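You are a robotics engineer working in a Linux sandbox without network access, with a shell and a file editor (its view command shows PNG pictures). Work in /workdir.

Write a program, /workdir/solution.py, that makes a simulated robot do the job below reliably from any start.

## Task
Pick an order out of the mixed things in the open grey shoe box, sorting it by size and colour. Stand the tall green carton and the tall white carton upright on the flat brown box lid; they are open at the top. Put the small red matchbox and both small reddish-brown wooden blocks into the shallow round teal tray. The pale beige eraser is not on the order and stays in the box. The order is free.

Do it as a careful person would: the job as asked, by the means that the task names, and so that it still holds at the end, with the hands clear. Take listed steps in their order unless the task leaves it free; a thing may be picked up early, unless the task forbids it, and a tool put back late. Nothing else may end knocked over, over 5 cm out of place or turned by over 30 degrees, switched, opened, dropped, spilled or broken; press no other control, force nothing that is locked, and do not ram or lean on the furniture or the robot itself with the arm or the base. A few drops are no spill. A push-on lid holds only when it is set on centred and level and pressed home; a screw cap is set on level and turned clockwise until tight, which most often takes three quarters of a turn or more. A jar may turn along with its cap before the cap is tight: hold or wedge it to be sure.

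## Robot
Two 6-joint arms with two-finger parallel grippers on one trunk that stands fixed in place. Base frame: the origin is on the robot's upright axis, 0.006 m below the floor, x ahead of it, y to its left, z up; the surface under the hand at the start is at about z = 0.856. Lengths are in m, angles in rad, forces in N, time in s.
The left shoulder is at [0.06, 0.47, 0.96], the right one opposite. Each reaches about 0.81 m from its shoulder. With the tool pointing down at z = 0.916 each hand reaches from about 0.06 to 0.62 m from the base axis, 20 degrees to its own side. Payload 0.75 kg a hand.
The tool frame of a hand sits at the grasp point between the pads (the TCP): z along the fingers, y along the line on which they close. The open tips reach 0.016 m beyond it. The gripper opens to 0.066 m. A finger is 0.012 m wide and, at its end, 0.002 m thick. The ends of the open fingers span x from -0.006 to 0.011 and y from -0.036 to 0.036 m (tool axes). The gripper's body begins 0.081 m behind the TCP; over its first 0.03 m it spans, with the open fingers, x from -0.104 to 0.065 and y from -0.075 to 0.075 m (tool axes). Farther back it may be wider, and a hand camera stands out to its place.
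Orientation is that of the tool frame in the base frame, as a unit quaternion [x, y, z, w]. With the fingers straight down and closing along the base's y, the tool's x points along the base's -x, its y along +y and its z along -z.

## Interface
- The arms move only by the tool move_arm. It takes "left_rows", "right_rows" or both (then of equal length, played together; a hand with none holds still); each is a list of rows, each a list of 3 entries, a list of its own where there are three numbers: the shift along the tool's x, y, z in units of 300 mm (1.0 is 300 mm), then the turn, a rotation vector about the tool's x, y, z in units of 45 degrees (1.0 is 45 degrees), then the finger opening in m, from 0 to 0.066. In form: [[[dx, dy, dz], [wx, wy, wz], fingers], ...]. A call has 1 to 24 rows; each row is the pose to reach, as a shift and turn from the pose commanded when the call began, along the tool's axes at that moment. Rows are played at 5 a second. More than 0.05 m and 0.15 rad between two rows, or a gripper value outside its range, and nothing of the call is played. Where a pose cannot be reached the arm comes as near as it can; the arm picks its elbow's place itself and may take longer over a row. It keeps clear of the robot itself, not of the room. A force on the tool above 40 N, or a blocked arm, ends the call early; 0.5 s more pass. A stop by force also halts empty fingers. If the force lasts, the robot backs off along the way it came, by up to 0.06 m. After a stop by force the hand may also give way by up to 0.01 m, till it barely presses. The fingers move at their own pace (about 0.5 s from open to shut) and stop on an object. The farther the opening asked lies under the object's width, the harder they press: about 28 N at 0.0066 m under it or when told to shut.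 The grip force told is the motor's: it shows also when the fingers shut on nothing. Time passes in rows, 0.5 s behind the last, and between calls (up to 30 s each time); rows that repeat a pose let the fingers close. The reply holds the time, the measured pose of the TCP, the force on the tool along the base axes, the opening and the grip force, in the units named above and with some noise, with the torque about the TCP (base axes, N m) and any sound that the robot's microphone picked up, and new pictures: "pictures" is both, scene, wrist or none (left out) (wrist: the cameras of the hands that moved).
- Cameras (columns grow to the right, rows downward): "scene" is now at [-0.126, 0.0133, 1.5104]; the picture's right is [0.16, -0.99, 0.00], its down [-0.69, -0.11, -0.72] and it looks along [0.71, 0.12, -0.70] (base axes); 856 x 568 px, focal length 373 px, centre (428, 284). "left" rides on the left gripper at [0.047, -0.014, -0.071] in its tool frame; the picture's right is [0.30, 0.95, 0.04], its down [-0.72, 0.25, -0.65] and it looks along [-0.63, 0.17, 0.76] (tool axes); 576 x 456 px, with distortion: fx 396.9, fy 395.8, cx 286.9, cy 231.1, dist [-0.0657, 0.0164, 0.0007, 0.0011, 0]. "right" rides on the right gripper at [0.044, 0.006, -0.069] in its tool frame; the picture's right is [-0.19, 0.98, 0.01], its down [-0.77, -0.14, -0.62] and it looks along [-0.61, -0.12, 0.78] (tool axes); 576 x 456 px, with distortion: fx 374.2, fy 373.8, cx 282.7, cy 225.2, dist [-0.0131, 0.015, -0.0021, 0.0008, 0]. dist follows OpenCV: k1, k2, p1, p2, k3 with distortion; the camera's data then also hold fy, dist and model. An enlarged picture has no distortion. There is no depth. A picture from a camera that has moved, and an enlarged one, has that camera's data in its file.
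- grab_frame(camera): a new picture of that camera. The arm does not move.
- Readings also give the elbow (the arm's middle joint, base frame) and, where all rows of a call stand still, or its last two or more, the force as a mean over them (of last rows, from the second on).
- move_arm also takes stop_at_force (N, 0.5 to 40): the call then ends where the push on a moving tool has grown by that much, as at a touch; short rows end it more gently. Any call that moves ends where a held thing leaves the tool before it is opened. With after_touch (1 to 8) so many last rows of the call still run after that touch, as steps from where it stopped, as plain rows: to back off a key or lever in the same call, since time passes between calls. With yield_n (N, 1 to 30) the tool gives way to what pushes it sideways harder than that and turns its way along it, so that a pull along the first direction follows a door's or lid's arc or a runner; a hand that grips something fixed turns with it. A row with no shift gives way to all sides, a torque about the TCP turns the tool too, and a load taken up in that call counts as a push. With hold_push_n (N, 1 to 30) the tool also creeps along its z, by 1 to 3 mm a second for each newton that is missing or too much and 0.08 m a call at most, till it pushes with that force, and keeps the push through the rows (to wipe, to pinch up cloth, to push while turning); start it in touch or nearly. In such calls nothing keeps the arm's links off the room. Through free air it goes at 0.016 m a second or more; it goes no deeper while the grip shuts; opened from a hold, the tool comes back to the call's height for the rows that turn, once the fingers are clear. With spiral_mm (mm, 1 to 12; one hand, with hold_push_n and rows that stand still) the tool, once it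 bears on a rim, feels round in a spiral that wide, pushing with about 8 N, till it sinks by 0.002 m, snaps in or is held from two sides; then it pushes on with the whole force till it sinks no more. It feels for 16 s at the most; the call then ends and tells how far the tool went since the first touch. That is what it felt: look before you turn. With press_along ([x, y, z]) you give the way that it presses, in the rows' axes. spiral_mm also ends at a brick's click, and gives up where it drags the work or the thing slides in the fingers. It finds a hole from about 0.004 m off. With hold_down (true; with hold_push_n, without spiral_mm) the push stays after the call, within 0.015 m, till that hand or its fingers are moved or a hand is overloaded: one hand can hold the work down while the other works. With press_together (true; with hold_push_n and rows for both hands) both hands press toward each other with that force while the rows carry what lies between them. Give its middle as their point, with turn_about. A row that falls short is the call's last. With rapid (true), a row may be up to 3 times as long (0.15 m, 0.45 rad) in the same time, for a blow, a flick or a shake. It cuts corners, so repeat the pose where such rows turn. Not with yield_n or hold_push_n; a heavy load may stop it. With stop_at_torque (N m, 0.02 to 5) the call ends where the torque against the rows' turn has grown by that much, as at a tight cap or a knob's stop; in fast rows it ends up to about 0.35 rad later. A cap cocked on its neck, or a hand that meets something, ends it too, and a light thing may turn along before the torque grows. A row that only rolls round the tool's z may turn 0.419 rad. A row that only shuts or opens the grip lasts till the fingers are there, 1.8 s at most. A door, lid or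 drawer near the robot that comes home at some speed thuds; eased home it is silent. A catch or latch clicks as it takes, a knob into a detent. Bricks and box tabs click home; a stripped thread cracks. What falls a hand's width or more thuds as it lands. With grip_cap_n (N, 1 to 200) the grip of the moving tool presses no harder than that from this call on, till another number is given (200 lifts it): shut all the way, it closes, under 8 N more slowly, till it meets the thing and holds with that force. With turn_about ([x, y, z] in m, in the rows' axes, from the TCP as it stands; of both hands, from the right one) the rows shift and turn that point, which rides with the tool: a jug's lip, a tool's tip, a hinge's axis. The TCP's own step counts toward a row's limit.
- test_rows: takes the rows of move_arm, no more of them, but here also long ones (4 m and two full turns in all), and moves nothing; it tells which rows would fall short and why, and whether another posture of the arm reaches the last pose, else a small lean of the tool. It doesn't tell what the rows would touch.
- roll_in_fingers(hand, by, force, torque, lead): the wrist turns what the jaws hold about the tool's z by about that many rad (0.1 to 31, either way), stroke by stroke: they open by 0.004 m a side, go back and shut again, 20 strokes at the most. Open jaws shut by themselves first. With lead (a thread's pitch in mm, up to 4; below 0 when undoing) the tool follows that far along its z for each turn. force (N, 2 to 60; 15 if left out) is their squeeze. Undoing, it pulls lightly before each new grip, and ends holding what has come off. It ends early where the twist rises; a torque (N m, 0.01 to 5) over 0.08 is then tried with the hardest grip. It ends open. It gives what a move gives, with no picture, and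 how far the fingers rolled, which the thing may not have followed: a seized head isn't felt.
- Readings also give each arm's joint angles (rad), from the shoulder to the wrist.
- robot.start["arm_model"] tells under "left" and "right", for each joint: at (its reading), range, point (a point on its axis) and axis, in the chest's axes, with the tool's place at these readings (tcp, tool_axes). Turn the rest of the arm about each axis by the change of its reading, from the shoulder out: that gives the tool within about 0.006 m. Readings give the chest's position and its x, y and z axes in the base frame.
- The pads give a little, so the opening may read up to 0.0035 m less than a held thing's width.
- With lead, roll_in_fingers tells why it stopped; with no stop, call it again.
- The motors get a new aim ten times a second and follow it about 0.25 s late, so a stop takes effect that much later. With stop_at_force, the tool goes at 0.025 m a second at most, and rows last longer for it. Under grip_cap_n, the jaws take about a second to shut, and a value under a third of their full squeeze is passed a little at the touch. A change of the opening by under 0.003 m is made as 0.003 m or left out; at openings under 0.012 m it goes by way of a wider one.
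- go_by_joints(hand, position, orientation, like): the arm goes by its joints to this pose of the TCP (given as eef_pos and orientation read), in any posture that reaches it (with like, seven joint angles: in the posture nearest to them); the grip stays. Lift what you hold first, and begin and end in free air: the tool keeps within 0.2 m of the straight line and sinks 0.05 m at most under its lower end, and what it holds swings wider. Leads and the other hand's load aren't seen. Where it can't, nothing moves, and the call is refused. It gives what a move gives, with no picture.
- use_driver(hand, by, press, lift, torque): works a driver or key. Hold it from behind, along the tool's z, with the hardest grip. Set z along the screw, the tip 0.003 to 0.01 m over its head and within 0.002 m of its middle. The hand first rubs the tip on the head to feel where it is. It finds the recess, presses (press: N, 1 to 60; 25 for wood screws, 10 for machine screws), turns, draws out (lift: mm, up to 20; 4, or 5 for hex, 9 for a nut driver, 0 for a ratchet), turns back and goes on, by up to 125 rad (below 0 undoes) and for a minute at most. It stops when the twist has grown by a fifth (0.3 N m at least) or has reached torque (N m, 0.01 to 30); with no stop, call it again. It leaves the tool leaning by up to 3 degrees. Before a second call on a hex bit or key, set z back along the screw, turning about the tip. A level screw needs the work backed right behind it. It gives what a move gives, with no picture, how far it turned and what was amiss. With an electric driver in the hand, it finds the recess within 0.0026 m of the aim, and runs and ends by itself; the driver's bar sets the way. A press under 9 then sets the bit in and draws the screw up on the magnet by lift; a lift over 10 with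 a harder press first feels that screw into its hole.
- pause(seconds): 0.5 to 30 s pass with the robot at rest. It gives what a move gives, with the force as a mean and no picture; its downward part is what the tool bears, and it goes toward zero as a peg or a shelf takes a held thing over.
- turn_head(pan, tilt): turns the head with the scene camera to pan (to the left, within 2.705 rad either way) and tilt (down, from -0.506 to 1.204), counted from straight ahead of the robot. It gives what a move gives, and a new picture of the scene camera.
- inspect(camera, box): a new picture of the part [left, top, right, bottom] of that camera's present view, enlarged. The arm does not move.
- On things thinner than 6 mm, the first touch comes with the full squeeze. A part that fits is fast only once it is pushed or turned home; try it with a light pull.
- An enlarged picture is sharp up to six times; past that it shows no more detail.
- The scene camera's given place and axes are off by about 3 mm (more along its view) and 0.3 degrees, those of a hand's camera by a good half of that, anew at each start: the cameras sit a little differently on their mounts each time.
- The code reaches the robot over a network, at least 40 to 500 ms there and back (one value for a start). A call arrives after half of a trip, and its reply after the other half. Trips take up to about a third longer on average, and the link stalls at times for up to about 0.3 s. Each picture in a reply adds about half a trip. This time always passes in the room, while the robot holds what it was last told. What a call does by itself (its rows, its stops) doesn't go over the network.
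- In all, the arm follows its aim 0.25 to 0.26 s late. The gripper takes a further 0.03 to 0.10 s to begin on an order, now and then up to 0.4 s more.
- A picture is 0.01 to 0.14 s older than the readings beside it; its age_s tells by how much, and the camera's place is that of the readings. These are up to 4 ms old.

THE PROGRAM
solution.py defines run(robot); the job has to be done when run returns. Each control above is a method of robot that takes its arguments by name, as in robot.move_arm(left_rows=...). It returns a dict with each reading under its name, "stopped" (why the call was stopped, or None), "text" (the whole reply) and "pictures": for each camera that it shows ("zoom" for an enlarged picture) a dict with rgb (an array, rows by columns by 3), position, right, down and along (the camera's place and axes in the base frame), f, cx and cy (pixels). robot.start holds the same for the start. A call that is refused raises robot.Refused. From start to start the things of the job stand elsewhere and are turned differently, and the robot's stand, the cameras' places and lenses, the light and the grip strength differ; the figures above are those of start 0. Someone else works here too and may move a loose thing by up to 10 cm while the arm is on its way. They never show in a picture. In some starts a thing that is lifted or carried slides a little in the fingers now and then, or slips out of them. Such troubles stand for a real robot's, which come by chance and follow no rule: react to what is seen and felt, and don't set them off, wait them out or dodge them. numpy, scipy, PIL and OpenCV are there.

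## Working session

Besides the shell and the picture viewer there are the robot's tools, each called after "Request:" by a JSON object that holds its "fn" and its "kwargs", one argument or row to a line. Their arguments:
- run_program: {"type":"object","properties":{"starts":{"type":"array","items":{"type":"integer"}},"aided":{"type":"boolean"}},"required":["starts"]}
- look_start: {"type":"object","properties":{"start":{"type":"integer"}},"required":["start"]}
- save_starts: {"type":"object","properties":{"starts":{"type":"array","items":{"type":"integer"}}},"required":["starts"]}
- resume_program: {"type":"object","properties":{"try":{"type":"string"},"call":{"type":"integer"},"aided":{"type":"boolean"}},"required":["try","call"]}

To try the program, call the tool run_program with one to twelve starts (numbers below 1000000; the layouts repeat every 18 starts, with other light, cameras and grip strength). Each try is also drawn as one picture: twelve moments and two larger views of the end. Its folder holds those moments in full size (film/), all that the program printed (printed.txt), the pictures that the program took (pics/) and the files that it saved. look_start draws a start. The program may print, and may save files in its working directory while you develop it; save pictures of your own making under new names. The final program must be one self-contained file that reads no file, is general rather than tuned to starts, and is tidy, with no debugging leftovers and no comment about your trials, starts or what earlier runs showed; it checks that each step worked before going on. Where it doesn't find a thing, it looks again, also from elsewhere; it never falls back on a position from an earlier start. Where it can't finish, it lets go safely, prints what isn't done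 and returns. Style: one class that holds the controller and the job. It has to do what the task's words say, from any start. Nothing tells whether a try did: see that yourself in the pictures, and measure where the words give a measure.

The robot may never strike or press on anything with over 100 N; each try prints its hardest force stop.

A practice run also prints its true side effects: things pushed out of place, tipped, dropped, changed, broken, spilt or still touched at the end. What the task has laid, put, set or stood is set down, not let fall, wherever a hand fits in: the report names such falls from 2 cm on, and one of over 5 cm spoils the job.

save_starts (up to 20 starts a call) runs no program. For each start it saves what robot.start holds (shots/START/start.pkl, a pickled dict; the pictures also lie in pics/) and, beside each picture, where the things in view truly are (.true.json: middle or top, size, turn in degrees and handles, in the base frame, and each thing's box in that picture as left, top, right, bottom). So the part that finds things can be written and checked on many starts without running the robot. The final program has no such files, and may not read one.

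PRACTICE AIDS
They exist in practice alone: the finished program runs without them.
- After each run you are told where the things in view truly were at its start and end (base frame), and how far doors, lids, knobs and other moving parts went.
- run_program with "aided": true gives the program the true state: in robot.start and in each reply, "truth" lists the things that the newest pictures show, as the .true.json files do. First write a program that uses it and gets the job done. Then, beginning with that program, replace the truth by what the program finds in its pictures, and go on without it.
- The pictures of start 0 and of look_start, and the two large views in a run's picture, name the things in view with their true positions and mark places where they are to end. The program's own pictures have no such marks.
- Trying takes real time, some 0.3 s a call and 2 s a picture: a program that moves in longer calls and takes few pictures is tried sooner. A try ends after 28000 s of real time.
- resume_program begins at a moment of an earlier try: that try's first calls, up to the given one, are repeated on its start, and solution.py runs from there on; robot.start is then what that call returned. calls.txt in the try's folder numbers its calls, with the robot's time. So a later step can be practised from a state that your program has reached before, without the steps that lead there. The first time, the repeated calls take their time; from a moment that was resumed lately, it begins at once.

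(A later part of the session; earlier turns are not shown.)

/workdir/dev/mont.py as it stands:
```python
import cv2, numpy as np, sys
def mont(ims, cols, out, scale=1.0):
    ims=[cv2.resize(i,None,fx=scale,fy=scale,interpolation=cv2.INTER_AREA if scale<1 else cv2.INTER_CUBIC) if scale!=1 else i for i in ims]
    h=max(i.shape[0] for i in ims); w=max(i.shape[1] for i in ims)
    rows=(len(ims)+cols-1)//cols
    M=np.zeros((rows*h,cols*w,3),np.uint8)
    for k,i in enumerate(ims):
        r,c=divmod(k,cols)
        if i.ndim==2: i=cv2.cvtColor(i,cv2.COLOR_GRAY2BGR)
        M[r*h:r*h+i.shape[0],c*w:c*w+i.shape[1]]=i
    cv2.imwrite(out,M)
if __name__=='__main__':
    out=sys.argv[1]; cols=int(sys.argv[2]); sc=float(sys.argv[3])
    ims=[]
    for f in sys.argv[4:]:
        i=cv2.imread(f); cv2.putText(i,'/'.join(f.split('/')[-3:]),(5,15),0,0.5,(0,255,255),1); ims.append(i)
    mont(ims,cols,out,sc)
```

```bash
cd /workdir; ls -R runs/002_start0 | head -60; cut -c1-300 runs/002_start0/printed.txt | head -60; cut -c1-200 runs/002_start0/calls.txt | head -8; python3 dev/mont.py view/a.png 3 0.85 runs/002_start0/pics/*zoom*.png
```

```text
runs/002_start0:
calls.txt
film
film.png
log.pkl
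pics
printed.txt
solution.py

runs/002_start0/film:
00_0s.png
01_0s.png
02_3s.png
03_3s.png
04_9s.png
05_9s.png
06_16s.png
07_16s.png
08_22s.png
09_22s.png
10_24s.png
11_24s.png

runs/002_start0/pics:
000_left.json
000_left.png
000_right.json
000_right.png
000_scene.json
000_scene.png
002_scene.json
002_scene.png
005_zoom.json
005_zoom.png
008_zoom.json
008_zoom.png
012_zoom.json
012_zoom.png
015_zoom.json
015_zoom.png
019_zoom.json
019_zoom.png
023_zoom.json
023_zoom.png
025_right.json
025_right.png
026_zoom.json
026_zoom.png
/workdir/runs/002_start0 True
right t 1.2 err mm [-3.4 -1.4  4.6] deg [ 0.46 -0.34  0.11] F [-14.8, -20.5, -18.2] None
time_s: 1.2
left_eef_pos: [0.3125, 0.734, 1.0751]
left_orientation: [0.0, 1.0, -0.012, -0.012]
left_contact_force: [0.8, -0.1, 0.9]
left_moment: [-0.05, 0.2, 0.02]
left_grip_width: 0.066
left_finger_force: 0.0
left_joint angles: [-0.808, 0.044, 0.0, 1.468, 0.0, 1.665, -0.808]
left_elbow: [0.11, 0.5229, 1.257]
right_eef_pos: [0.2966, -0.1014, 1.1546]
right_orientation: [-0.001, 1.0, 0.004, 0.003]
right_contact_force: [-14.8, -20.5, -18.2]
right_moment: [0.36, -0.11, -0.01]
right_grip_width: 0.066
right_finger_force: 0.1
right_joint angles: [1.0, 0.4, 0.0, 0.682, 0.0, 2.053, 0.998]
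right_elbow: [0.153, -0.3259, 1.213]
right joints allow a turn about the tool's z of: [1.92, -4.014]
chest position: [-0.0001, -0.0002, 0.9601]
chest axes: [[1.0, 0.0, 0.0], [0.0, 1.0, 0.0], [0.0, 0.0, 1.0]]
head pan, tilt: [0.162, 0.768]
time_s: 2.6
left_eef_pos: [0.3125, 0.734, 1.0751]
left_orientation: [0.0, 1.0, -0.012, -0.012]
left_contact_force: [0.7, 0.3, 0.7]
left_moment: [-0.06, 0.2, 0.03]
left_grip_width: 0.066
left_finger_force: 0.1
left_joint angles: [-0.808, 0.044, 0.0, 1.468, 0.0, 1.665, -0.808]
left_elbow: [0.11, 0.5229, 1.257]
right_eef_pos: [0.2967, -0.1011, 1.1547]
right_orientation: [-0.001, 1.0, 0.004, 0.003]
right_contact_force: [-13.8, -21.2, -19.4]
right_moment: [0.37, -0.18, 0.03]
right_grip_width: 0.066
right_finger_force: 0.1
right_joint angles: [1.0, 0.401, 0.0, 0.679, 0.0, 2.053, 0.998]
right_elbow: [0.1531, -0.3249, 1.213]
chest position: [-0.0001, -0.0002, 0.9601]
chest axes: [[1.0, 0.0, 0.0], [0.0, 1.0, 0.0], [0.0, 0.0, 1.0]]
head pan, tilt: [0.002, 0.55]
right t 3.8 err mm [ 31.7 -64.4   0.4] deg [ 0.34 -0.34  0.23] F [-9.0, -18.5, -13.3] None
right t 4.7 err mm [ 28.8 -60.6  -0.5] deg [ 0.34 -0.34  0.23] F [-7.0, -15.8, -11.9] None
1.83 times; it has an f, cx and cy of its own dict_keys(['stopped', 'text', '1.83 times; it has an f, cx and cy of its own', 'truth', 'pictures'])
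right t 6.1 err mm [ 27.7 -57.3  -3.8] deg [  0.53  -0.   -84.27] F [-4.1, -10.5, -7.1] None
right t 7.2 err mm [ 24.8 -54.7  -1.9] deg [  1.05   0.18 -77.82] F [2.4, 3.8, 6.2] None
1.83 times; it has an f, cx and cy of its own dict_keys(['stopped', 'text', '1.83 times; it has an f, cx and cy of its own', 'truth', 'pictures'])
right t 8.8 err mm [ 22.7 -50.2  -6.7] deg [   0.84    0.61 -135.76] F [-0.3, -1.5, -0.3] None
right t 10.0 err mm [ 18.7 -48.4  -3.6] deg [   1.3     1.07 -122.48] F [-6.3, -13.5, -8.3] None
1.83 times; it has an f, cx and cy of its own dict_keys(['stopped', 'text', '1.83 times; it has an f, cx and cy of its own', 'truth', 'pictures'])
right t 11.2 err mm [ 17.9 -46.1  -3.9] deg [ 1.45 -0.51 -5.23] F [-4.4, -10.3, -5.7] None
right t 12.3 err mm [ 15.6 -44.3  -4.8] deg [ 1.39 -0.66 -4.87] F [-0.1, -2.5, 1.4] None
1.83 times; it has an f, cx and cy of its own dict_keys(['stopped', 'text', '1.83 times; it has an f, cx and cy of its own', 'truth', 'pictures'])
right t 16.3 err mm [  4.5   6.2 -11.7] deg [-1.13  0.81  0.49] F [11.0, 13.2, 4.8] None
right t 17.6 err mm [-5.6 -9.7 11.9] deg [ 0.97 -0.49 -0.16] F [-7.0, -14.3, -6.9] None
right t 21.6 err mm [  4.8   9.6 -12. ] deg [-1.03  0.69  0.11] F [8.4, 12.9, 3.0] None
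right t 22.9 err mm [-4.4 -9.7 10.2] deg [ 1.09 -0.75  0.4 ] F [-7.1, -13.9, -7.9] None
{'stopped': None, 'text': 'right hand would fall short: row 1 (row 1: the arm is stretched; short by 0.724 m and 0.0 rad; no clear posture reaches the last pose from here)', 'right hand would fall short': 'row 1 (row 1: the arm is stretched; short by 0.724 m and 0.0 rad; no clear posture reaches the
1 1.2 s move_arm
2 2.6 s turn_head
3 3.8 s move_arm
4 4.7 s move_arm
5 4.9 s inspect
6 6.1 s move_arm
7 7.2 s move_arm
8 7.4 s inspect
```

View /workdir/runs/002_start0/film.png

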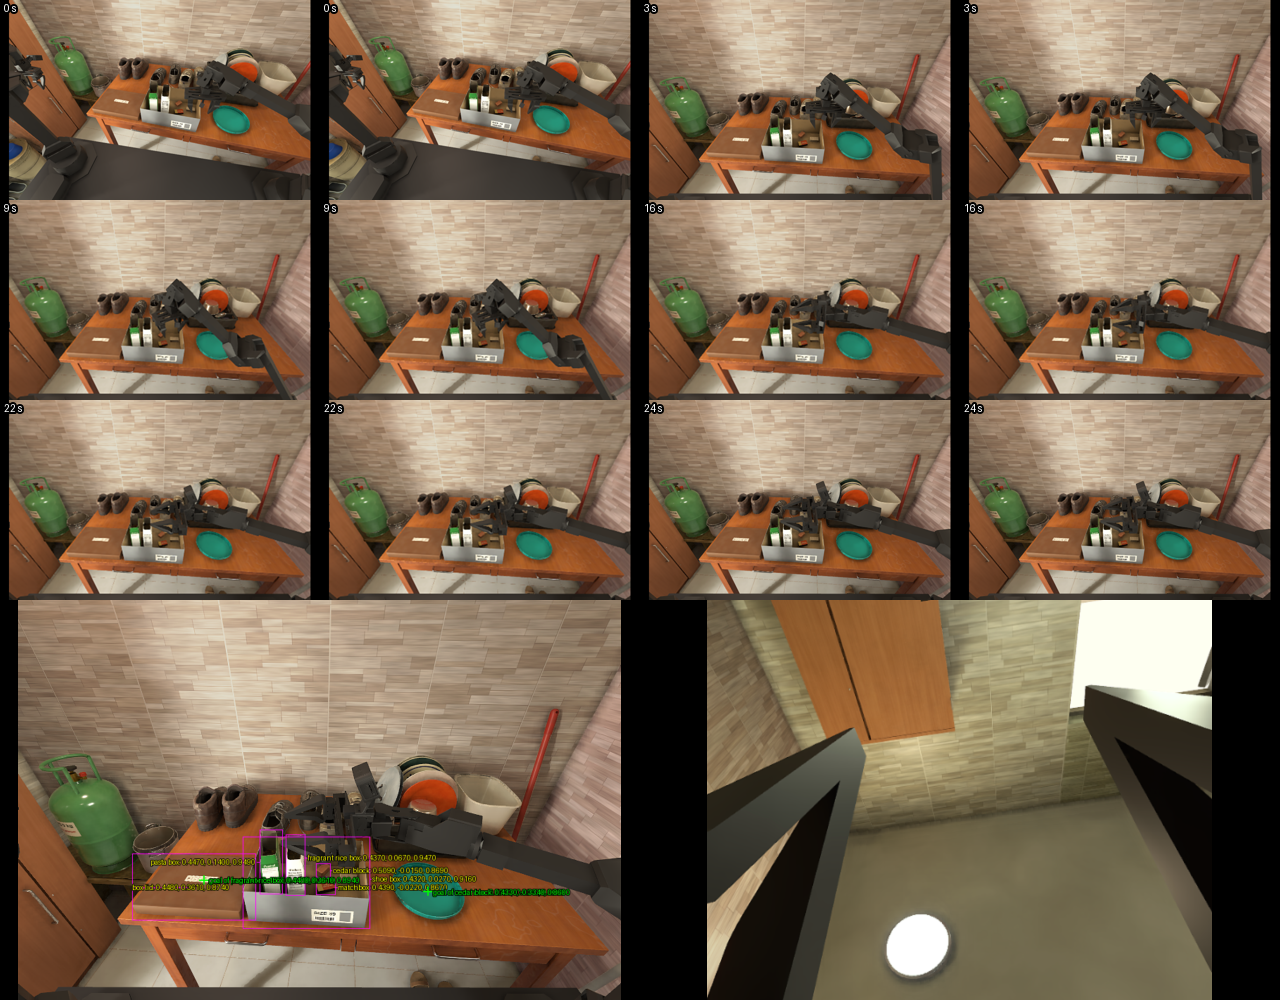

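View /workdir/view/a.png

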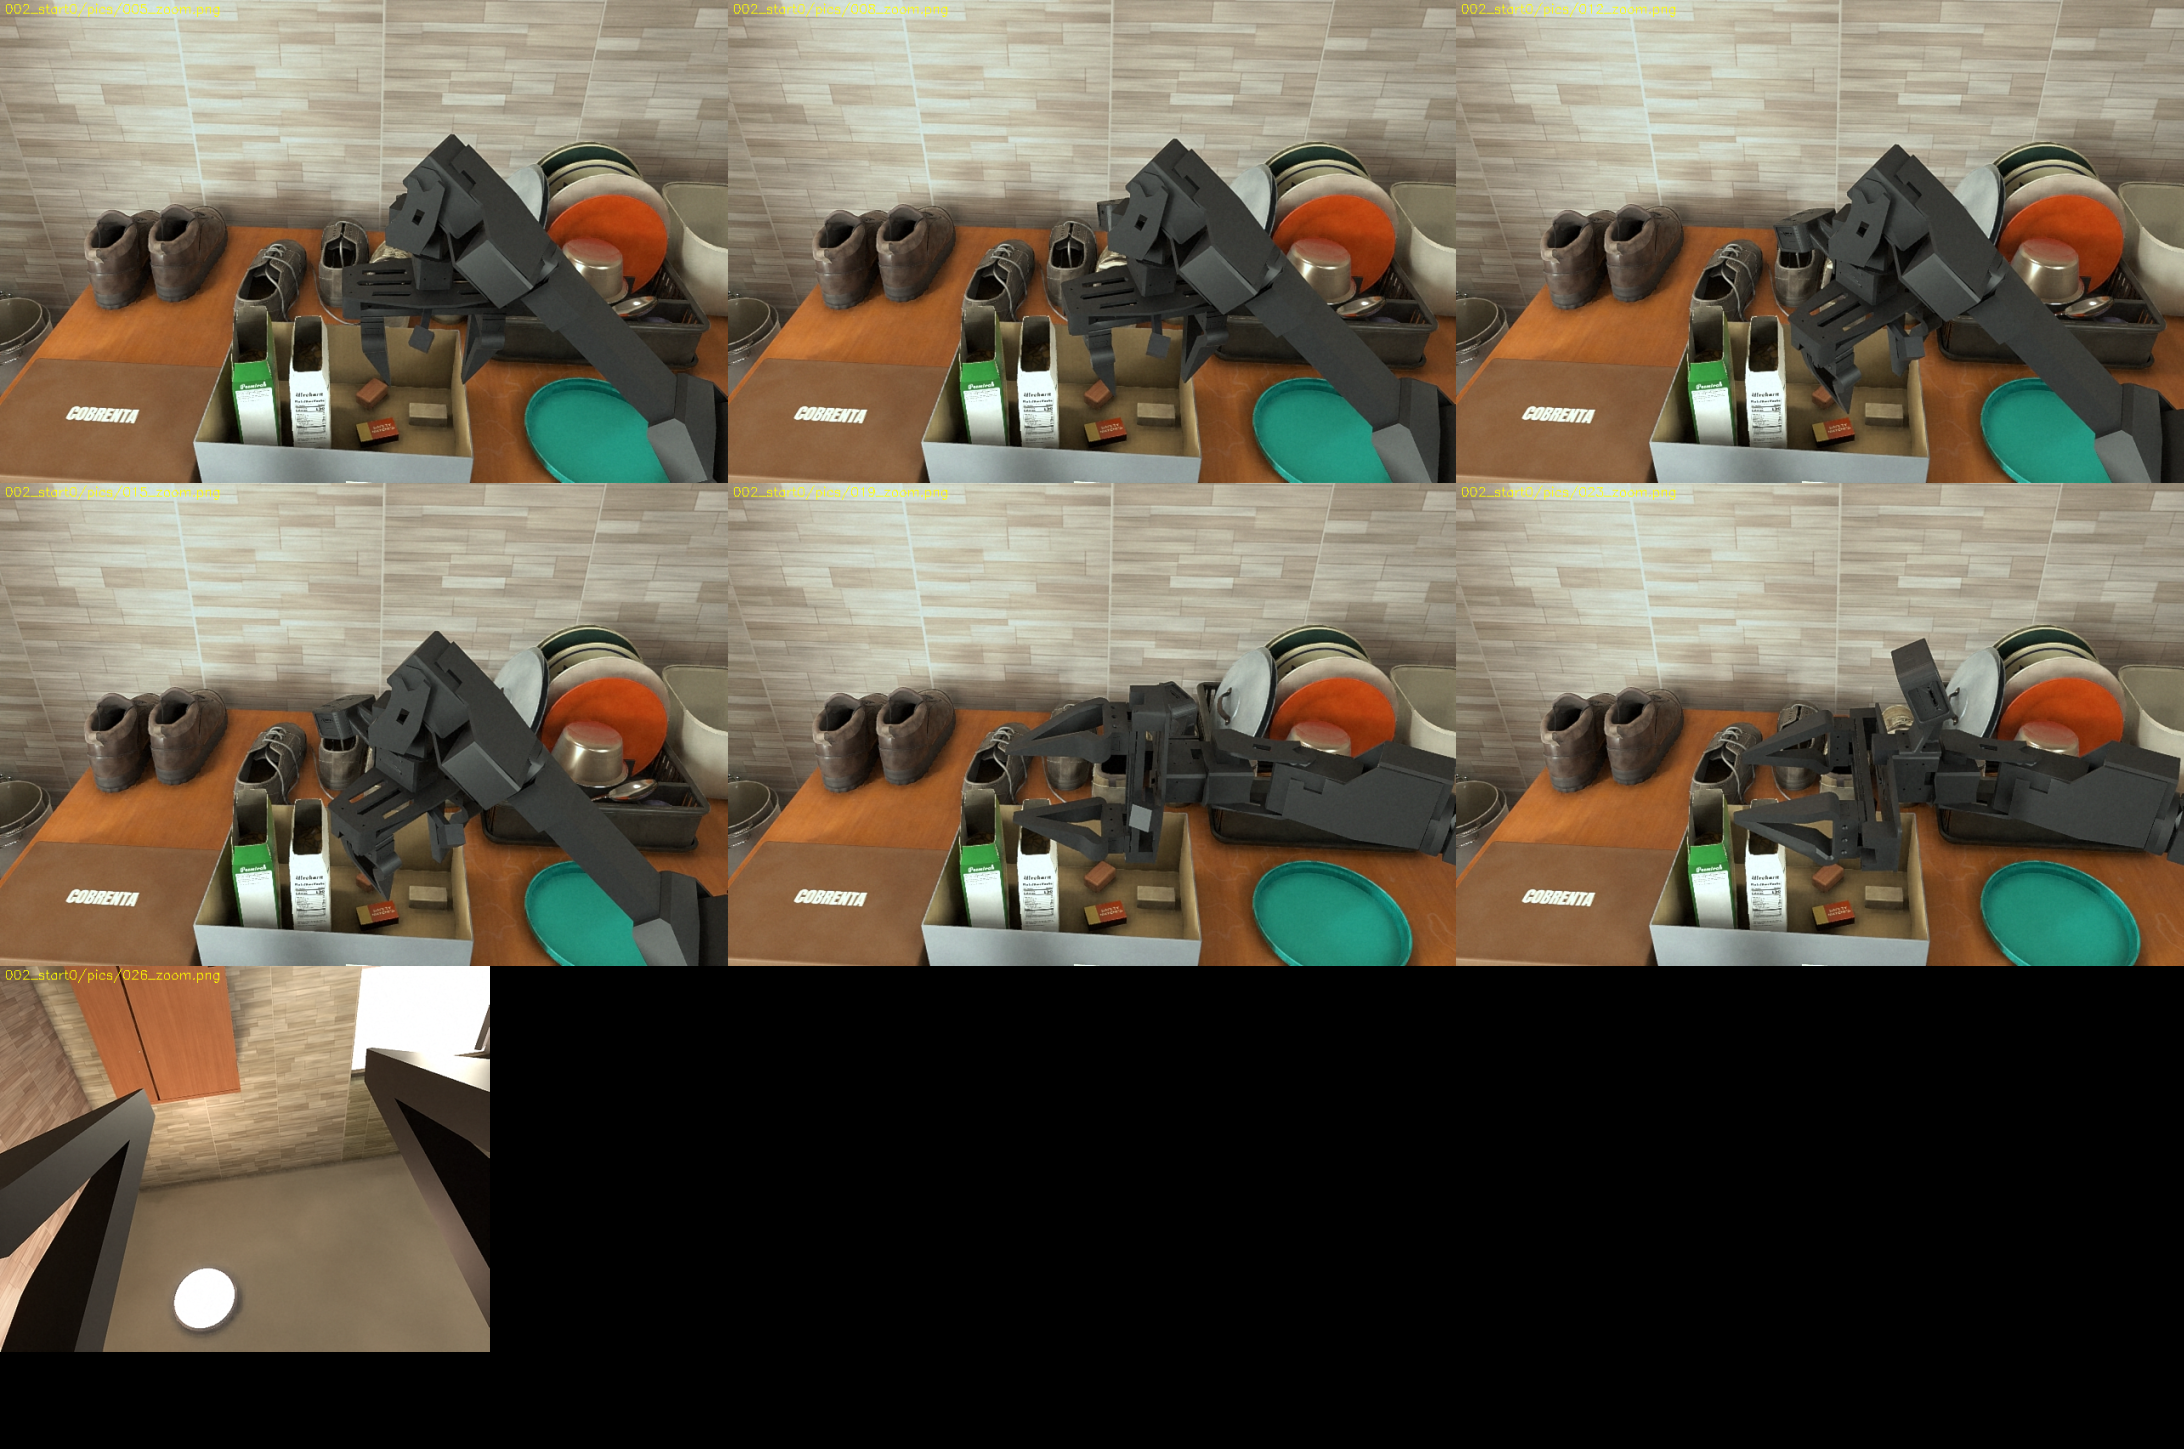

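```bash
cd /workdir && python3 - <<'E'
import pickle, json, numpy as np, cv2
from scipy.spatial.transform import Rotation as Rot
from scipy.optimize import least_squares
np.set_printoptions(precision=4,suppress=True,linewidth=200)
L=pickle.load(open('runs/002_start0/log.pkl','rb'))
print(L[3][2]['text'].split('right_elbow')[1])
for s in range(18):
    d=pickle.load(open(f'shots/{s}/start.pkl','rb'))
    p=d['pictures']
    m=d['arm_model']['right']; P=np.array(m['point'])
    print(s,d['left_eef_pos'],d['right_eef_pos'],d['head pan, tilt'],p['scene']['position'],p['scene']['f'],p['left']['f'],p['right']['f'],d['chest position'],P[1],np.linalg.norm(np.diff(np.vstack([P[[1,3,5,6]],m['tcp']]),axis=0),axis=1))
E
cat > dev/truthpose.py <<'E'
import numpy as np, cv2
from scipy.spatial.transform import Rotation as Rot
from scipy.optimize import least_squares
S8=np.array([[a,b,c] for a in(-.5,.5) for b in(-.5,.5) for c in(-.5,.5)])
def corners(o): return Rot.from_euler('z',o['yaw'],degrees=True).apply(S8*o['size'])+o['centre']
def proj(p,R,c,X,dist=True):
    Y=(X-c)@R; x=Y[:,0]/Y[:,2]; y=Y[:,1]/Y[:,2]
    if dist and 'dist' in p:
        k1,k2,p1,p2,_=p['dist']; r2=x*x+y*y; k=1+k1*r2+k2*r2*r2
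        x,y=x*k+2*p1*x*y+p2*(r2+2*x*x),y*k+p1*(r2+2*y*y)+2*p2*x*y
    return np.c_[x*p['f']+p['cx'],y*p.get('fy',p['f'])+p['cy']]
def truepose(p,things,tcp):
    R0=np.c_[p['right'],p['down'],p['along']]; c0=p['position']
    ob=[o for o in things if 'box' in o and o['name'] in('matchbox','cedar block','suede eraser','shoe box','pasta box','fragrant rice box','box lid') and o['box'][0]>3 and o['box'][1]>3 and o['box'][2]<572 and o['box'][3]<452]
    def res(x):
        D=Rot.from_rotvec(x[:3]).as_matrix(); r=[]
        for o in ob:
            u=proj(p,D@R0,tcp+D@(c0-tcp)+x[3:],corners(o)); r+=list(np.r_[u.min(0),u.max(0)]-o['box'])
        return np.r_[r,x[:3]/.1,x[3:]/.02]
    o=least_squares(res,np.zeros(6),loss='soft_l1',x_scale=.01)
    return o.x,len(ob),o.fun[:-6],res(np.zeros(6))[:-6]
E
python3 - <<'E'
import sys; sys.path.insert(0,'/workdir/dev')
from truthpose import *
import pickle, json
np.set_printoptions(precision=1,suppress=True,linewidth=200)
for s in range(18):
    d=pickle.load(open(f'/workdir/shots/{s}/start.pkl','rb'))
    t=json.load(open(f'/workdir/shots/{s}/pics/000_right.true.json'))['things']
    x,n,r,r0=truepose(d['pictures']['right'],t,np.array(d['right_eef_pos']))
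    if n>1: print(s,n,np.degrees(x[:3]),x[3:]*1000,np.median(abs(r)).round(2),abs(r).max().round(1),np.median(abs(r0)).round(1))
E
```

```text
: [0.164, -0.279, 1.1749]
right hand out of reach, approached as far as the arm can: row 2 (row 2: joint 5 at its end (1 is at the shoulder); short by 0.034 m and 0.0 rad)
right joints allow a turn about the tool's z of: [1.92, -4.014]
chest position: [-0.0001, -0.0002, 0.9601]
chest axes: [[1.0, 0.0, 0.0], [0.0, 1.0, 0.0], [0.0, 0.0, 1.0]]
head pan, tilt: [0.002, 0.55]
0 [0.3125, 0.734, 1.0751] [0.2722, -0.1001, 1.087] [0.162, 0.768] [-0.126   0.0133  1.5104] 373.2 396.9 374.2 [-0.0001, -0.0002, 0.9601] [ 0.06 -0.47  0.  ] [0.3059 0.3    0.1048 0.095 ]
1 [0.2675, 0.1129, 1.0837] [0.2689, -0.1088, 1.0833] [0.038, 0.93] [-0.1332  0.0029  1.4978] 385.1 392.3 378.1 [0.0001, 0.0, 0.96] [ 0.06 -0.47  0.  ] [0.3058 0.3    0.1047 0.095 ]
2 [0.2881, 0.0362, 1.0931] [0.2703, -0.2291, 1.1493] [-0.295, 0.956] [-0.1378 -0.021   1.4959] 348.5 366.6 357.6 [0.0001, 0.0, 0.9598] [ 0.06 -0.47  0.  ] [0.3059 0.3    0.1048 0.095 ]
3 [0.284, 0.0612, 1.0987] [0.3745, -0.2932, 1.0998] [-0.197, 1.005] [-0.139  -0.0135  1.4924] 385.7 352.8 382.2 [-0.0, -0.0001, 0.9598] [ 0.06 -0.47  0.  ] [0.3058 0.3    0.1048 0.095 ]
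4 [0.3467, 0.6962, 1.0686] [0.2591, -0.1307, 1.1179] [0.045, 0.838] [-0.1283  0.0036  1.5049] 361.4 381.6 362.6 [-0.0001, -0.0, 0.9599] [ 0.06 -0.47  0.  ] [0.3059 0.3    0.1047 0.095 ]
5 [0.277, 0.0877, 1.0729] [0.304, -0.1813, 1.0981] [0.093, 0.99] [-0.137   0.0065  1.4935] 385.3 354.6 374.9 [0.0001, 0.0001, 0.96] [ 0.06 -0.47  0.  ] [0.3058 0.3    0.1047 0.095 ]
6 [0.2881, 0.0333, 1.082] [0.331, -0.2556, 1.0832] [-0.113, 1.002] [-0.1379 -0.0078  1.4926] 338.1 365.4 320.8 [-0.0001, -0.0, 0.9599] [ 0.06 -0.47  0.  ] [0.3059 0.3    0.1047 0.095 ]
7 [0.2819, 0.072, 1.0979] [0.2899, -0.2041, 1.1238] [-0.054, 0.771] [-0.1252 -0.0044  1.5102] 358.4 328.8 384.6 [-0.0001, 0.0001, 0.9601] [ 0.06 -0.47  0.  ] [0.3058 0.3001 0.1048 0.095 ]
8 [0.3019, 0.1857, 1.0902] [0.2814, -0.0704, 1.0889] [0.07, 0.677] [-0.121   0.006   1.5177] 431.2 376.8 376.5 [0.0001, 0.0001, 0.9602] [ 0.06 -0.47  0.  ] [0.3058 0.3    0.1047 0.095 ]
9 [0.302, 0.7439, 1.0724] [0.2824, -0.0677, 1.0816] [-0.009, 0.946] [-0.1341 -0.0007  1.4967] 439.8 366.4 378.9 [0.0001, -0.0001, 0.96] [ 0.06 -0.47  0.  ] [0.3059 0.3    0.1047 0.095 ]
10 [0.3437, 0.7001, 1.0772] [0.3008, -0.1888, 1.1393] [-0.101, 0.908] [-0.1323 -0.0076  1.4994] 391.5 383.0 405.0 [0.0001, -0.0, 0.96] [ 0.06 -0.47  0.  ] [0.3058 0.2999 0.1047 0.095 ]
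11 [0.2902, 0.0168, 1.0831] [0.2994, -0.3259, 1.1065] [-0.147, 0.908] [-0.1327 -0.011   1.4995] 338.3 356.2 404.8 [0.0, 0.0002, 0.96] [ 0.06 -0.47  0.  ] [0.3059 0.3001 0.1047 0.095 ]
12 [0.2877, 0.0411, 1.0809] [0.3111, -0.1699, 1.0814] [-0.216, 0.855] [-0.1309 -0.0167  1.5034] 360.3 392.9 369.0 [0.0, 0.0001, 0.9599] [ 0.06 -0.47  0.  ] [0.3059 0.3001 0.1047 0.095 ]
13 [0.3005, 0.1877, 1.1296] [0.2788, -0.0795, 1.0894] [0.201, 0.77] [-0.1266  0.0163  1.5103] 355.8 373.0 399.3 [0.0, -0.0001, 0.9597] [ 0.06 -0.47  0.  ] [0.3058 0.3    0.1047 0.095 ]
14 [0.2899, 0.0202, 1.081] [0.2907, -0.2027, 1.1498] [-0.274, 0.885] [-0.1334 -0.0206  1.5011] 358.8 347.4 338.7 [-0.0, 0.0001, 0.96] [ 0.06 -0.47  0.  ] [0.3058 0.2999 0.1047 0.095 ]
15 [0.3967, 0.3575, 1.0956] [0.2846, -0.0583, 1.0929] [0.026, 0.845] [-0.1286  0.0021  1.5043] 327.7 341.6 385.3 [-0.0, 0.0001, 0.96] [ 0.06 -0.47  0.  ] [0.3058 0.3    0.1047 0.095 ]
16 [0.375, 0.6541, 1.0651] [0.3693, -0.2863, 1.0808] [-0.124, 0.972] [-0.1361 -0.0088  1.4947] 425.6 331.2 352.1 [0.0001, -0.0, 0.9599] [ 0.06 -0.47  0.  ] [0.3059 0.3    0.1047 0.095 ]
17 [0.3965, 0.4695, 1.1276] [0.3547, -0.3968, 1.1322] [-0.166, 0.908] [-0.133  -0.0125  1.4995] 444.8 391.7 375.0 [0.0002, -0.0001, 0.96] [ 0.06 -0.47  0.  ] [0.3059 0.3    0.1047 0.095 ]
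0 4 [-2.8  4.4  0.5] [ 5.9  7.9 43.4] 1.81 9.9 4.1
1 4 [-0.7  0.2  0.7] [10.4 -9.7 12. ] 0.74 3.1 13.4
2 4 [-3.3  5.3  5.9] [12.7 -2.2 11.1] 0.53 1.2 14.1
3 3 [-1.1  1.6  0.2] [-1.3  4.6  2.5] 0.67 2.4 4.8
4 5 [ 3.7  3.7 -1.5] [-5.2 17.9 23.4] 1.13 10.2 21.9
5 3 [ 4.6 -7.   4.4] [-22.  -39.6  -9. ] 1.56 31.2 8.3
6 4 [-3.8 -2.3 -0.8] [-4.2  0.1  4.1] 2.04 32.7 15.1
7 2 [-3.5 -2.8  0.3] [-11.7   6.1   8.5] 0.55 3.8 9.9
8 5 [-11.9  14.1  -1.7] [39.7 68.5 59.9] 1.8 11.2 9.1
9 5 [-4.4 18.9 -0.6] [ 83.6  21.  103.2] 2.68 95.2 13.9
10 4 [3.2 6.  3.6] [  7.2 -12.6  13.4] 0.44 6.9 20.0
11 3 [-1.7  2.4  2.1] [ 2.3 -3.9  4.3] 0.87 28.5 14.0
12 4 [ 2.4  6.9 -1. ] [ 3.  -5.8 10.7] 0.9 3.1 14.5
13 3 [ 2.5  2.1 -0.7] [-13.4  -8.5   9.9] 0.69 3.2 7.9
14 5 [-0.9 10.2  1.2] [50.8 -3.3 24.6] 0.96 37.7 4.2
15 4 [0.1 5.7 1.3] [ 2.6 -9.2 17.1] 1.48 26.3 15.7
16 3 [-2.1  0.7  1. ] [ 4.2 -6.1  9.8] 0.87 2.2 8.2
```

```bash
cd /workdir && cat > dev/base.py <<'E'
import numpy as np, pickle, os, time
from scipy.spatial.transform import Rotation as Rot
np.set_printoptions(precision=4,suppress=True,linewidth=200)
DOWN=np.diag([-1.,1,-1])
def rz(a): return Rot.from_rotvec([0,0,a]).as_matrix()
def ry(a): return Rot.from_rotvec([0,a,0]).as_matrix()
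def rx(a): return Rot.from_rotvec([a,0,0]).as_matrix()
C=np.array([[0,0,1.],[0,1,0],[-1,0,0]])
SG={'left':-1,'right':1}
L1=np.hypot(.05955,.3); A1=np.arctan2(.05955,.3); L2=.3; L3=.19974
def sh(h): return np.array([.06,-.47*SG[h],.96])
def fk(h,q):
    s=SG[h]; A=rz(s*q[0]); p=sh(h)+A@ry(q[1])@[.05955,0,.3]
    A=A@ry(q[1]+q[2]-np.pi/2); p=p+A[:,0]*L2
    A=A@rx(s*q[3])@ry(q[4])@rx(s*q[5])
    return p+A[:,0]*L3, A@C
def ik(h,p,R):
    s=SG[h]; w=np.array(p)-L3*R[:,2]-sh(h); a=np.arctan2(w[1],w[0]); r=np.hypot(w[0],w[1]); d=np.linalg.norm(w)
    if d>L1+L2-.004: return None
    bend=np.arccos((d*d-L1*L1-L2*L2)/(2*L1*L2))
    q1=np.arctan2(r,w[2])-np.arctan2(L2*np.sin(bend),L1+L2*np.cos(bend))-A1
    q2=bend+A1
    M=(rz(a)@ry(q1+q2-np.pi/2)).T@R@C.T
    q4=np.arccos(np.clip(M[0,0],-1,1)); q3=np.arctan2(M[1,0],-M[2,0]); q5=np.arctan2(M[0,1],M[0,2])
    q=np.array([s*a,q1,q2,s*q3,q4,s*q5])
    if q1>1.2 or q4>2.17 or abs(q5)>3: return None
    return q
def project(p,X):
    Y=(np.atleast_2d(X)-p['position'])@np.c_[p['right'],p['down'],p['along']]
    return Y[:,:2]/Y[:,2:]*p['f']+[p['cx'],p['cy']]
class B:
    def __init__(s,robot):
        s.r=robot; s.s=dict(robot.start); s.log=[('start',{},robot.start,None)]; s.g={'left':.066,'right':.066}
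        s.cmd={h:s.pose(h) for h in SG}; s.scene=robot.start['pictures'].get('scene')
        s.T={}
        for o in robot.start.get('truth',[]): s.T[o['name']]=o
    def call(s,name,**k):
        o=getattr(s.r,name)(**k); s.log.append((name,k,o,dict(s.cmd)))
        if 'scene' in o['pictures']: s.scene=o['pictures']['scene']
        s.s.update(o); return o
    def pose(s,h): return np.array(s.s[h+'_eef_pos']),Rot.from_quat(s.s[h+'_orientation']).as_matrix()
    def q(s,h): return np.delete(s.s[h+'_joint angles'],2)
    def go(s,h,p,R,g=None,step=.04,astep=.12,hold=1,**k):
        if g is not None: s.g[h]=g
        p0,R0=s.cmd[h]; p=np.array(p,float)
        d=R0.T@(p-p0); w=Rot.from_matrix(R0.T@R).as_rotvec()
        n=int(max(1,np.ceil(np.linalg.norm(d)/step),np.ceil(np.linalg.norm(w)/astep)))
        if n+hold>24:
            s.go(h,(p0+p)/2,R0@Rot.from_rotvec(w/2).as_matrix(),None,step,astep,0,**k)
            return s.go(h,p,R,None,step,astep,hold,**k)
        rows=[[list(np.array(d)*t/.3),list(np.array(w)*t/(np.pi/4)),s.g[h]] for t in list(np.arange(1,n+1)/n)+[1]*hold]
        s.cmd[h]=(p,R)
        o=s.call('move_arm',**{h+'_rows':rows},**k)
        p1,R1=s.pose(h)
        extra=[l for l in o['text'].split('\n') if not l.startswith(('left_','right_','time_s','chest','head')) and 'joints allow' not in l]
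        print(len(s.log)-1,h,'t',o['time_s'],p1,'err',((p1-p)*1000).round(1),np.degrees(Rot.from_matrix(R1@R.T).as_rotvec()).round(2),'F',o[h+'_contact_force'],'g',o[h+'_grip_width'],o[h+'_finger_force'],o['stopped'],extra)
        return o
    def zoom(s,X,half):
        u=project(s.scene,X)[0]; w=half*s.scene['f']/np.linalg.norm(X-s.scene['position'])
        return s.call('inspect',camera='scene',box=[int(u[0]-w),int(u[1]-w*.66),int(u[0]+w),int(u[1]+w*.66)])
    def save(s): pickle.dump(s.log,open('log.pkl','wb'))
E
cat dev/base.py > solution.py; cat >> solution.py <<'E'
def run(robot):
    b=B(robot)
    b.go('right',[.30,-.65,1.12],DOWN)
    b.go('left',b.cmd['left'][0]+[0,0.03,.03],DOWN)
    b.go('left',[.30,.6,1.12],DOWN)
    b.call('turn_head',pan=0.,tilt=0.8)
    c=np.array(b.T['shoe box']['centre'])
    b.zoom(c,.25)
    b.zoom(np.array(b.T['pasta box']['centre'])+[0,-.04,.06],.12)
    b.call('turn_head',pan=-0.4,tilt=0.2)
    P=np.array([.30,-.10,1.40])
    R=rz(1.2)@C
    b.go('right',[.35,-.4,1.25],rz(.5)@ry(.8)@C)
    for roll in (0,.8,1.35,2.2,2.9,-.25,-1.,-1.8):
        b.go('right',P,R@rz(roll),hold=2)
        b.zoom(P-.06*R[:,2],.17)
    b.go('right',P,R@rz(1.35),g=0.0,hold=3,pictures='wrist');b.zoom(P-.06*R[:,2],.17)
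    b.go('right',P,R@rz(1.35),g=0.04,hold=3,pictures='wrist');b.zoom(P-.06*R[:,2],.17)
    b.go('right',[.35,-.4,1.25],rz(.5)@ry(.8)@C,g=.066)
    rng=np.random.default_rng(0)
    q0=ik('right',[.36,-.2,1.1],ry(-.3)@DOWN)
    b.go('right',*fk('right',q0))
    for i in range(60):
        amp=[.05,.02,.008][(i//5)%3]
        q=q0+rng.uniform(-amp,amp,6)
        b.go('right',*fk('right',q),hold=i%3)
        if i%6==0: b.call('pause',seconds=1.)
    b.save()
E
```

```text
(no output)
```

Request:
{"fn": "run_program", "kwargs": {
  "starts": [0],
  "aided": true
}}

```text
start 0: the program ran to its end; ended at 136 s after 102 calls; force stops 0; side effects: none; picture: runs/003_start0/film.png
truly, at the start (base frame, m): pasta box middle [0.447, 0.14, 0.949], turned 8.0 degrees; box lid middle [0.448, 0.361, 0.874], turned -94.0 degrees; fragrant rice box middle [0.437, 0.067, 0.947], turned -176.0 degrees; matchbox middle [0.439, -0.022, 0.867], turned -76.0 degrees; teal lid top [0.433, -0.334, 0.86], turned -173.0 degrees; cedar block middle [0.509, -0.015, 0.869], turned 140.0 degrees; cedar block middle [0.384, -0.011, 0.869], turned 89.0 degrees; shoe box middle [0.432, 0.027, 0.916], turned -94.0 degrees; suede eraser middle [0.469, -0.096, 0.87], turned -94.0 degrees; tub lid middle [0.433, -0.334, 0.866], turned -173.0 degrees
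truly, at the end (base frame, m): pasta box middle [0.447, 0.14, 0.949], turned 8.0 degrees; fragrant rice box middle [0.437, 0.067, 0.947], turned -176.0 degrees; teal lid top [0.433, -0.334, 0.86], turned -173.0 degrees
[-97.2 -84.6 494.5] [ -57.04 -123.23   42.22] F [5.6, 7.4, 4.8] g 0.066 0.1 None []
82 right t 111.6 [ 0.2634 -0.2826  1.5952] err [-94.3 -84.4 497.1] [ -56.72 -123.23   42.51] F [3.6, 3.4, 4.8] g 0.066 0.0 None []
84 right t 114.4 [ 0.2638 -0.2837  1.5956] err [-95.  -83.5 499.1] [ -57.21 -123.12   42.93] F [-8.6, -0.5, -5.6] g 0.066 0.1 None []
85 right t 115.8 [ 0.2622 -0.2808  1.5947] err [-99.3 -79.3 494.1] [ -57.37 -122.9    42.67] F [2.2, 4.7, 3.0] g 0.066 0.1 None []
86 right t 116.7 [ 0.2686 -0.2842  1.5913] err [-84.6 -97.3 495.4] [ -56.73 -123.84   41.84] F [4.0, -0.3, 6.0] g 0.066 0.0 None []
87 right t 117.8 [ 0.2848 -0.2961  1.5911] err [ -52.9 -105.3  506. ] [ -56.85 -123.53   42.05] F [-11.0, -1.9, -8.4] g 0.066 0.1 None []
88 right t 119.1 [ 0.2802 -0.2905  1.5921] err [ -63.9 -103.5  503.5] [ -56.94 -123.63   41.81] F [0.5, 2.1, 1.8] g 0.066 0.0 None []
89 right t 120.2 [ 0.2454 -0.2889  1.5876] err [-116.   -82.3  465.5] [ -57.31 -122.8    42.37] F [8.2, 4.2, 9.9] g 0.066 0.1 None []
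91 right t 123.2 [ 0.256  -0.2866  1.5868] err [-102.3  -92.7  480. ] [ -57.16 -123.73   42.34] F [-3.0, -9.6, -8.8] g 0.066 0.1 None []
92 right t 124.6 [ 0.257  -0.2897  1.5905] err [-99.3 -97.7 486.1] [ -57.2  -123.76   41.36] F [-2.6, 1.5, 0.6] g 0.066 0.0 None []
93 right t 125.5 [ 0.265  -0.2838  1.6013] err [-96.1 -84.2 512.3] [ -57.06 -123.65   42.63] F [-9.4, -3.0, -8.5] g 0.066 0.1 None []
94 right t 126.6 [ 0.2649 -0.2824  1.5941] err [-92.7 -81.4 494. ] [ -56.84 -123.09   42.55] F [9.4, 4.1, 10.1] g 0.066 0.1 None []
95 right t 127.9 [ 0.2595 -0.2862  1.604 ] err [-102.9  -81.2  511.2] [ -57.2  -123.86   42.56] F [-6.0, -7.2, -8.2] g 0.066 0.1 None []
96 right t 128.9 [ 0.262  -0.2814  1.5857] err [-96.2 -86.3 478.6] [ -57.21 -122.92   42.3 ] F [6.9, 8.2, 5.9] g 0.066 0.0 None []
98 right t 131.7 [ 0.2595 -0.2858  1.5908] err [-99.9 -87.2 488.4] [ -56.92 -123.09   42.46] F [-9.3, -0.7, -7.1] g 0.066 0.1 None []
99 right t 132.9 [ 0.2584 -0.2853  1.591 ] err [-101.8  -88.6  489.6] [ -56.9  -123.44   42.4 ] F [-5.4, -6.8, -6.8] g 0.066 0.1 None []
100 right t 133.8 [ 0.2588 -0.2856  1.5947] err [-101.8  -86.4  495.8] [ -57.03 -123.38   42.36] F [-7.8, -6.7, -6.4] g 0.066 0.1 None []
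101 right t 134.9 [ 0.2609 -0.2854  1.5997] err [-100.2  -83.9  504.9] [ -56.98 -123.27   42.18] F [-6.2, -6.6, -8.9] g 0.066 0.1 None []
102 right t 136.2 [ 0.2622 -0.2824  1.5969] err [-98.1 -81.2 497. ] [ -56.85 -123.42   42.36] F [2.6, 6.4, 3.6] g 0.066 0.1 None []
```

```bash
cd /workdir; cut -c1-400 runs/003_start0/printed.txt | head -18; ls runs/003_start0/pics/*.png | tr '\n' ' '; python3 dev/mont.py view/a.png 3 0.75 $(ls runs/003_start0/pics/*zoom*.png | head -6)
```

```text
1 right t 3.6 [ 0.2997 -0.6498  1.1142] err [-0.3  0.2 -5.8] [ 1.15 -0.23 -0.23] F [-9.3, 8.8, -11.3] g 0.066 0.0 None []
2 left t 4.9 [0.3114 0.7627 1.1048] err [-1.1 -1.3 -0.3] [ 0.    0.   -0.11] F [-10.6, -13.3, -13.3] g 0.066 0.1 None []
3 left t 6.8 [0.303  0.6016 1.118 ] err [ 3.   1.6 -2. ] [ 0.    0.23 -0.11] F [11.1, 5.9, 7.7] g 0.066 0.0 None []
8 right t 13.0 [ 0.353  -0.4043  1.2403] err [ 3.  -4.3 -9.7] [ 1.07  1.43 -0.07] F [1.7, -1.9, -6.4] g 0.066 0.0 None []
9 right t 15.9 [ 0.2968 -0.1058  1.4015] err [-3.2 -5.8  1.5] [-0.02 -0.11 -0.18] F [-6.1, -7.7, -8.2] g 0.066 0.1 None []
11 right t 18.6 [ 0.2962 -0.1052  1.4031] err [-3.8 -5.2  3.1] [ 0.26 -0.45  0.01] F [-6.4, -6.0, -10.2] g 0.066 0.0 None []
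13 right t 21.1 [ 0.2957 -0.1051  1.4031] err [-4.3 -5.1  3.1] [ 0.3  -0.37  0.22] F [-5.4, -3.6, -6.8] g 0.066 0.1 None []
15 right t 24.1 [ 0.2961 -0.1053  1.4038] err [-3.9 -5.3  3.8] [ 0.46 -0.44 -0.01] F [-1.3, -2.0, 1.1] g 0.066 0.1 None []
17 right t 26.8 [ 0.2964 -0.1054  1.4043] err [-3.6 -5.4  4.3] [ 0.62 -0.36 -0.09] F [-6.0, -5.6, -9.5] g 0.066 0.1 None []
19 right t 29.3 [ 0.2973 -0.1069  1.4058] err [-2.7 -6.9  5.8] [-14.16 -40.09  -0.04] F [1.7, 1.4, 9.1] g 0.066 0.0 None ['right hand out of reach, approached as far as the arm can: row 8 (row 8: joint 6 at its end (1 is at the shoulder); short by 0.002 m and 0.052 rad)']
20 right t 30.2 [ 0.2981 -0.1069  1.4042] err [-1.9 -6.9  4.2] [ -46.1  -122.65   -1.16] F [2.6, 1.9, 8.4] g 0.066 0.1 None ['right hand out of reach, approached as far as the arm can: row 1 (row 1: joint 6 at its end (1 is at the shoulder); short by 0.002 m and 0.087 rad)']
22 right t 33.0 [ 0.2994 -0.1069  1.4025] err [-0.6 -6.9  2.5] [ -45.68 -121.79   -1.21] F [-1.8, -1.4, -1.7] g 0.066 0.1 None []
24 right t 35.8 [ 0.2991 -0.1065  1.4025] err [-0.9 -6.5  2.5] [ -45.72 -121.78   -1.15] F [-4.3, -0.6, -1.0] g 0.066 0.0 None []
26 right t 39.7 [ 0.2987 -0.106   1.4023] err [-1.3 -6.   2.3] [ -45.61 -121.6    -1.17] F [-1.4, -1.2, 1.0] g 0.0 21.4 None []
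27 right t 44.0 [ 0.2991 -0.1063  1.4023] err [-0.9 -6.3  2.3] [ -45.91 -121.95   -1.22] F [-4.0, -0.8, -3.0] g 0.0 20.7 None []
29 right t 46.1 [ 0.2992 -0.1064  1.4023] err [-0.8 -6.4  2.3] [ -45.91 -121.95   -1.22] F [-4.0, 0.2, -1.2] g 0.04 0.1 None []
31 right t 49.4 [ 0.2423 -0.2955  1.5604] err [-107.7  104.5  310.4] [ -36.84 -110.62   14.65] F [-0.6, 3.5, -6.7] g 0.066 0.0 None ['right hand out of reach, approached as far as the arm can: row 10 (row 10: joint 6 at its end (1 is at the shoulder); short by 0.015 m and 0.07 rad)']
32 right t 50.3 [ 0.2397 -0.301   1.567 ] err [-120.3 -101.   467. ] [ -59.03 -123.25   49.28] F [-4.8, -0.6, -11.4] g 0.066 0.2 None ['right hand out of reach, approached as far as the arm can: row 1 (row 1: joint 6 at its end (1 is at the shoulder); short by 0.03 m and 0.087 rad)']
runs/003_start0/pics/000_left.png runs/003_start0/pics/000_right.png runs/003_start0/pics/000_scene.png runs/003_start0/pics/005_scene.png runs/003_start0/pics/006_zoom.png runs/003_start0/pics/007_zoom.png runs/003_start0/pics/008_scene.png runs/003_start0/pics/012_zoom.png runs/003_start0/pics/014_zoom.png runs/003_start0/pics/017_zoom.png runs/003_start0/pics/019_zoom.png runs/003_start0/pics/022_zoom.png runs/003_start0/pics/025_zoom.png runs/003_start0/pics/028_zoom.png runs/003_start0/pics/030_zoom.png runs/003_start0/pics/031_right.png runs/003_start0/pics/033_right.png runs/003_start0/pics/034_zoom.png runs/003_start0/pics/035_right.png runs/003_start0/pics/037_zoom.png 
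```

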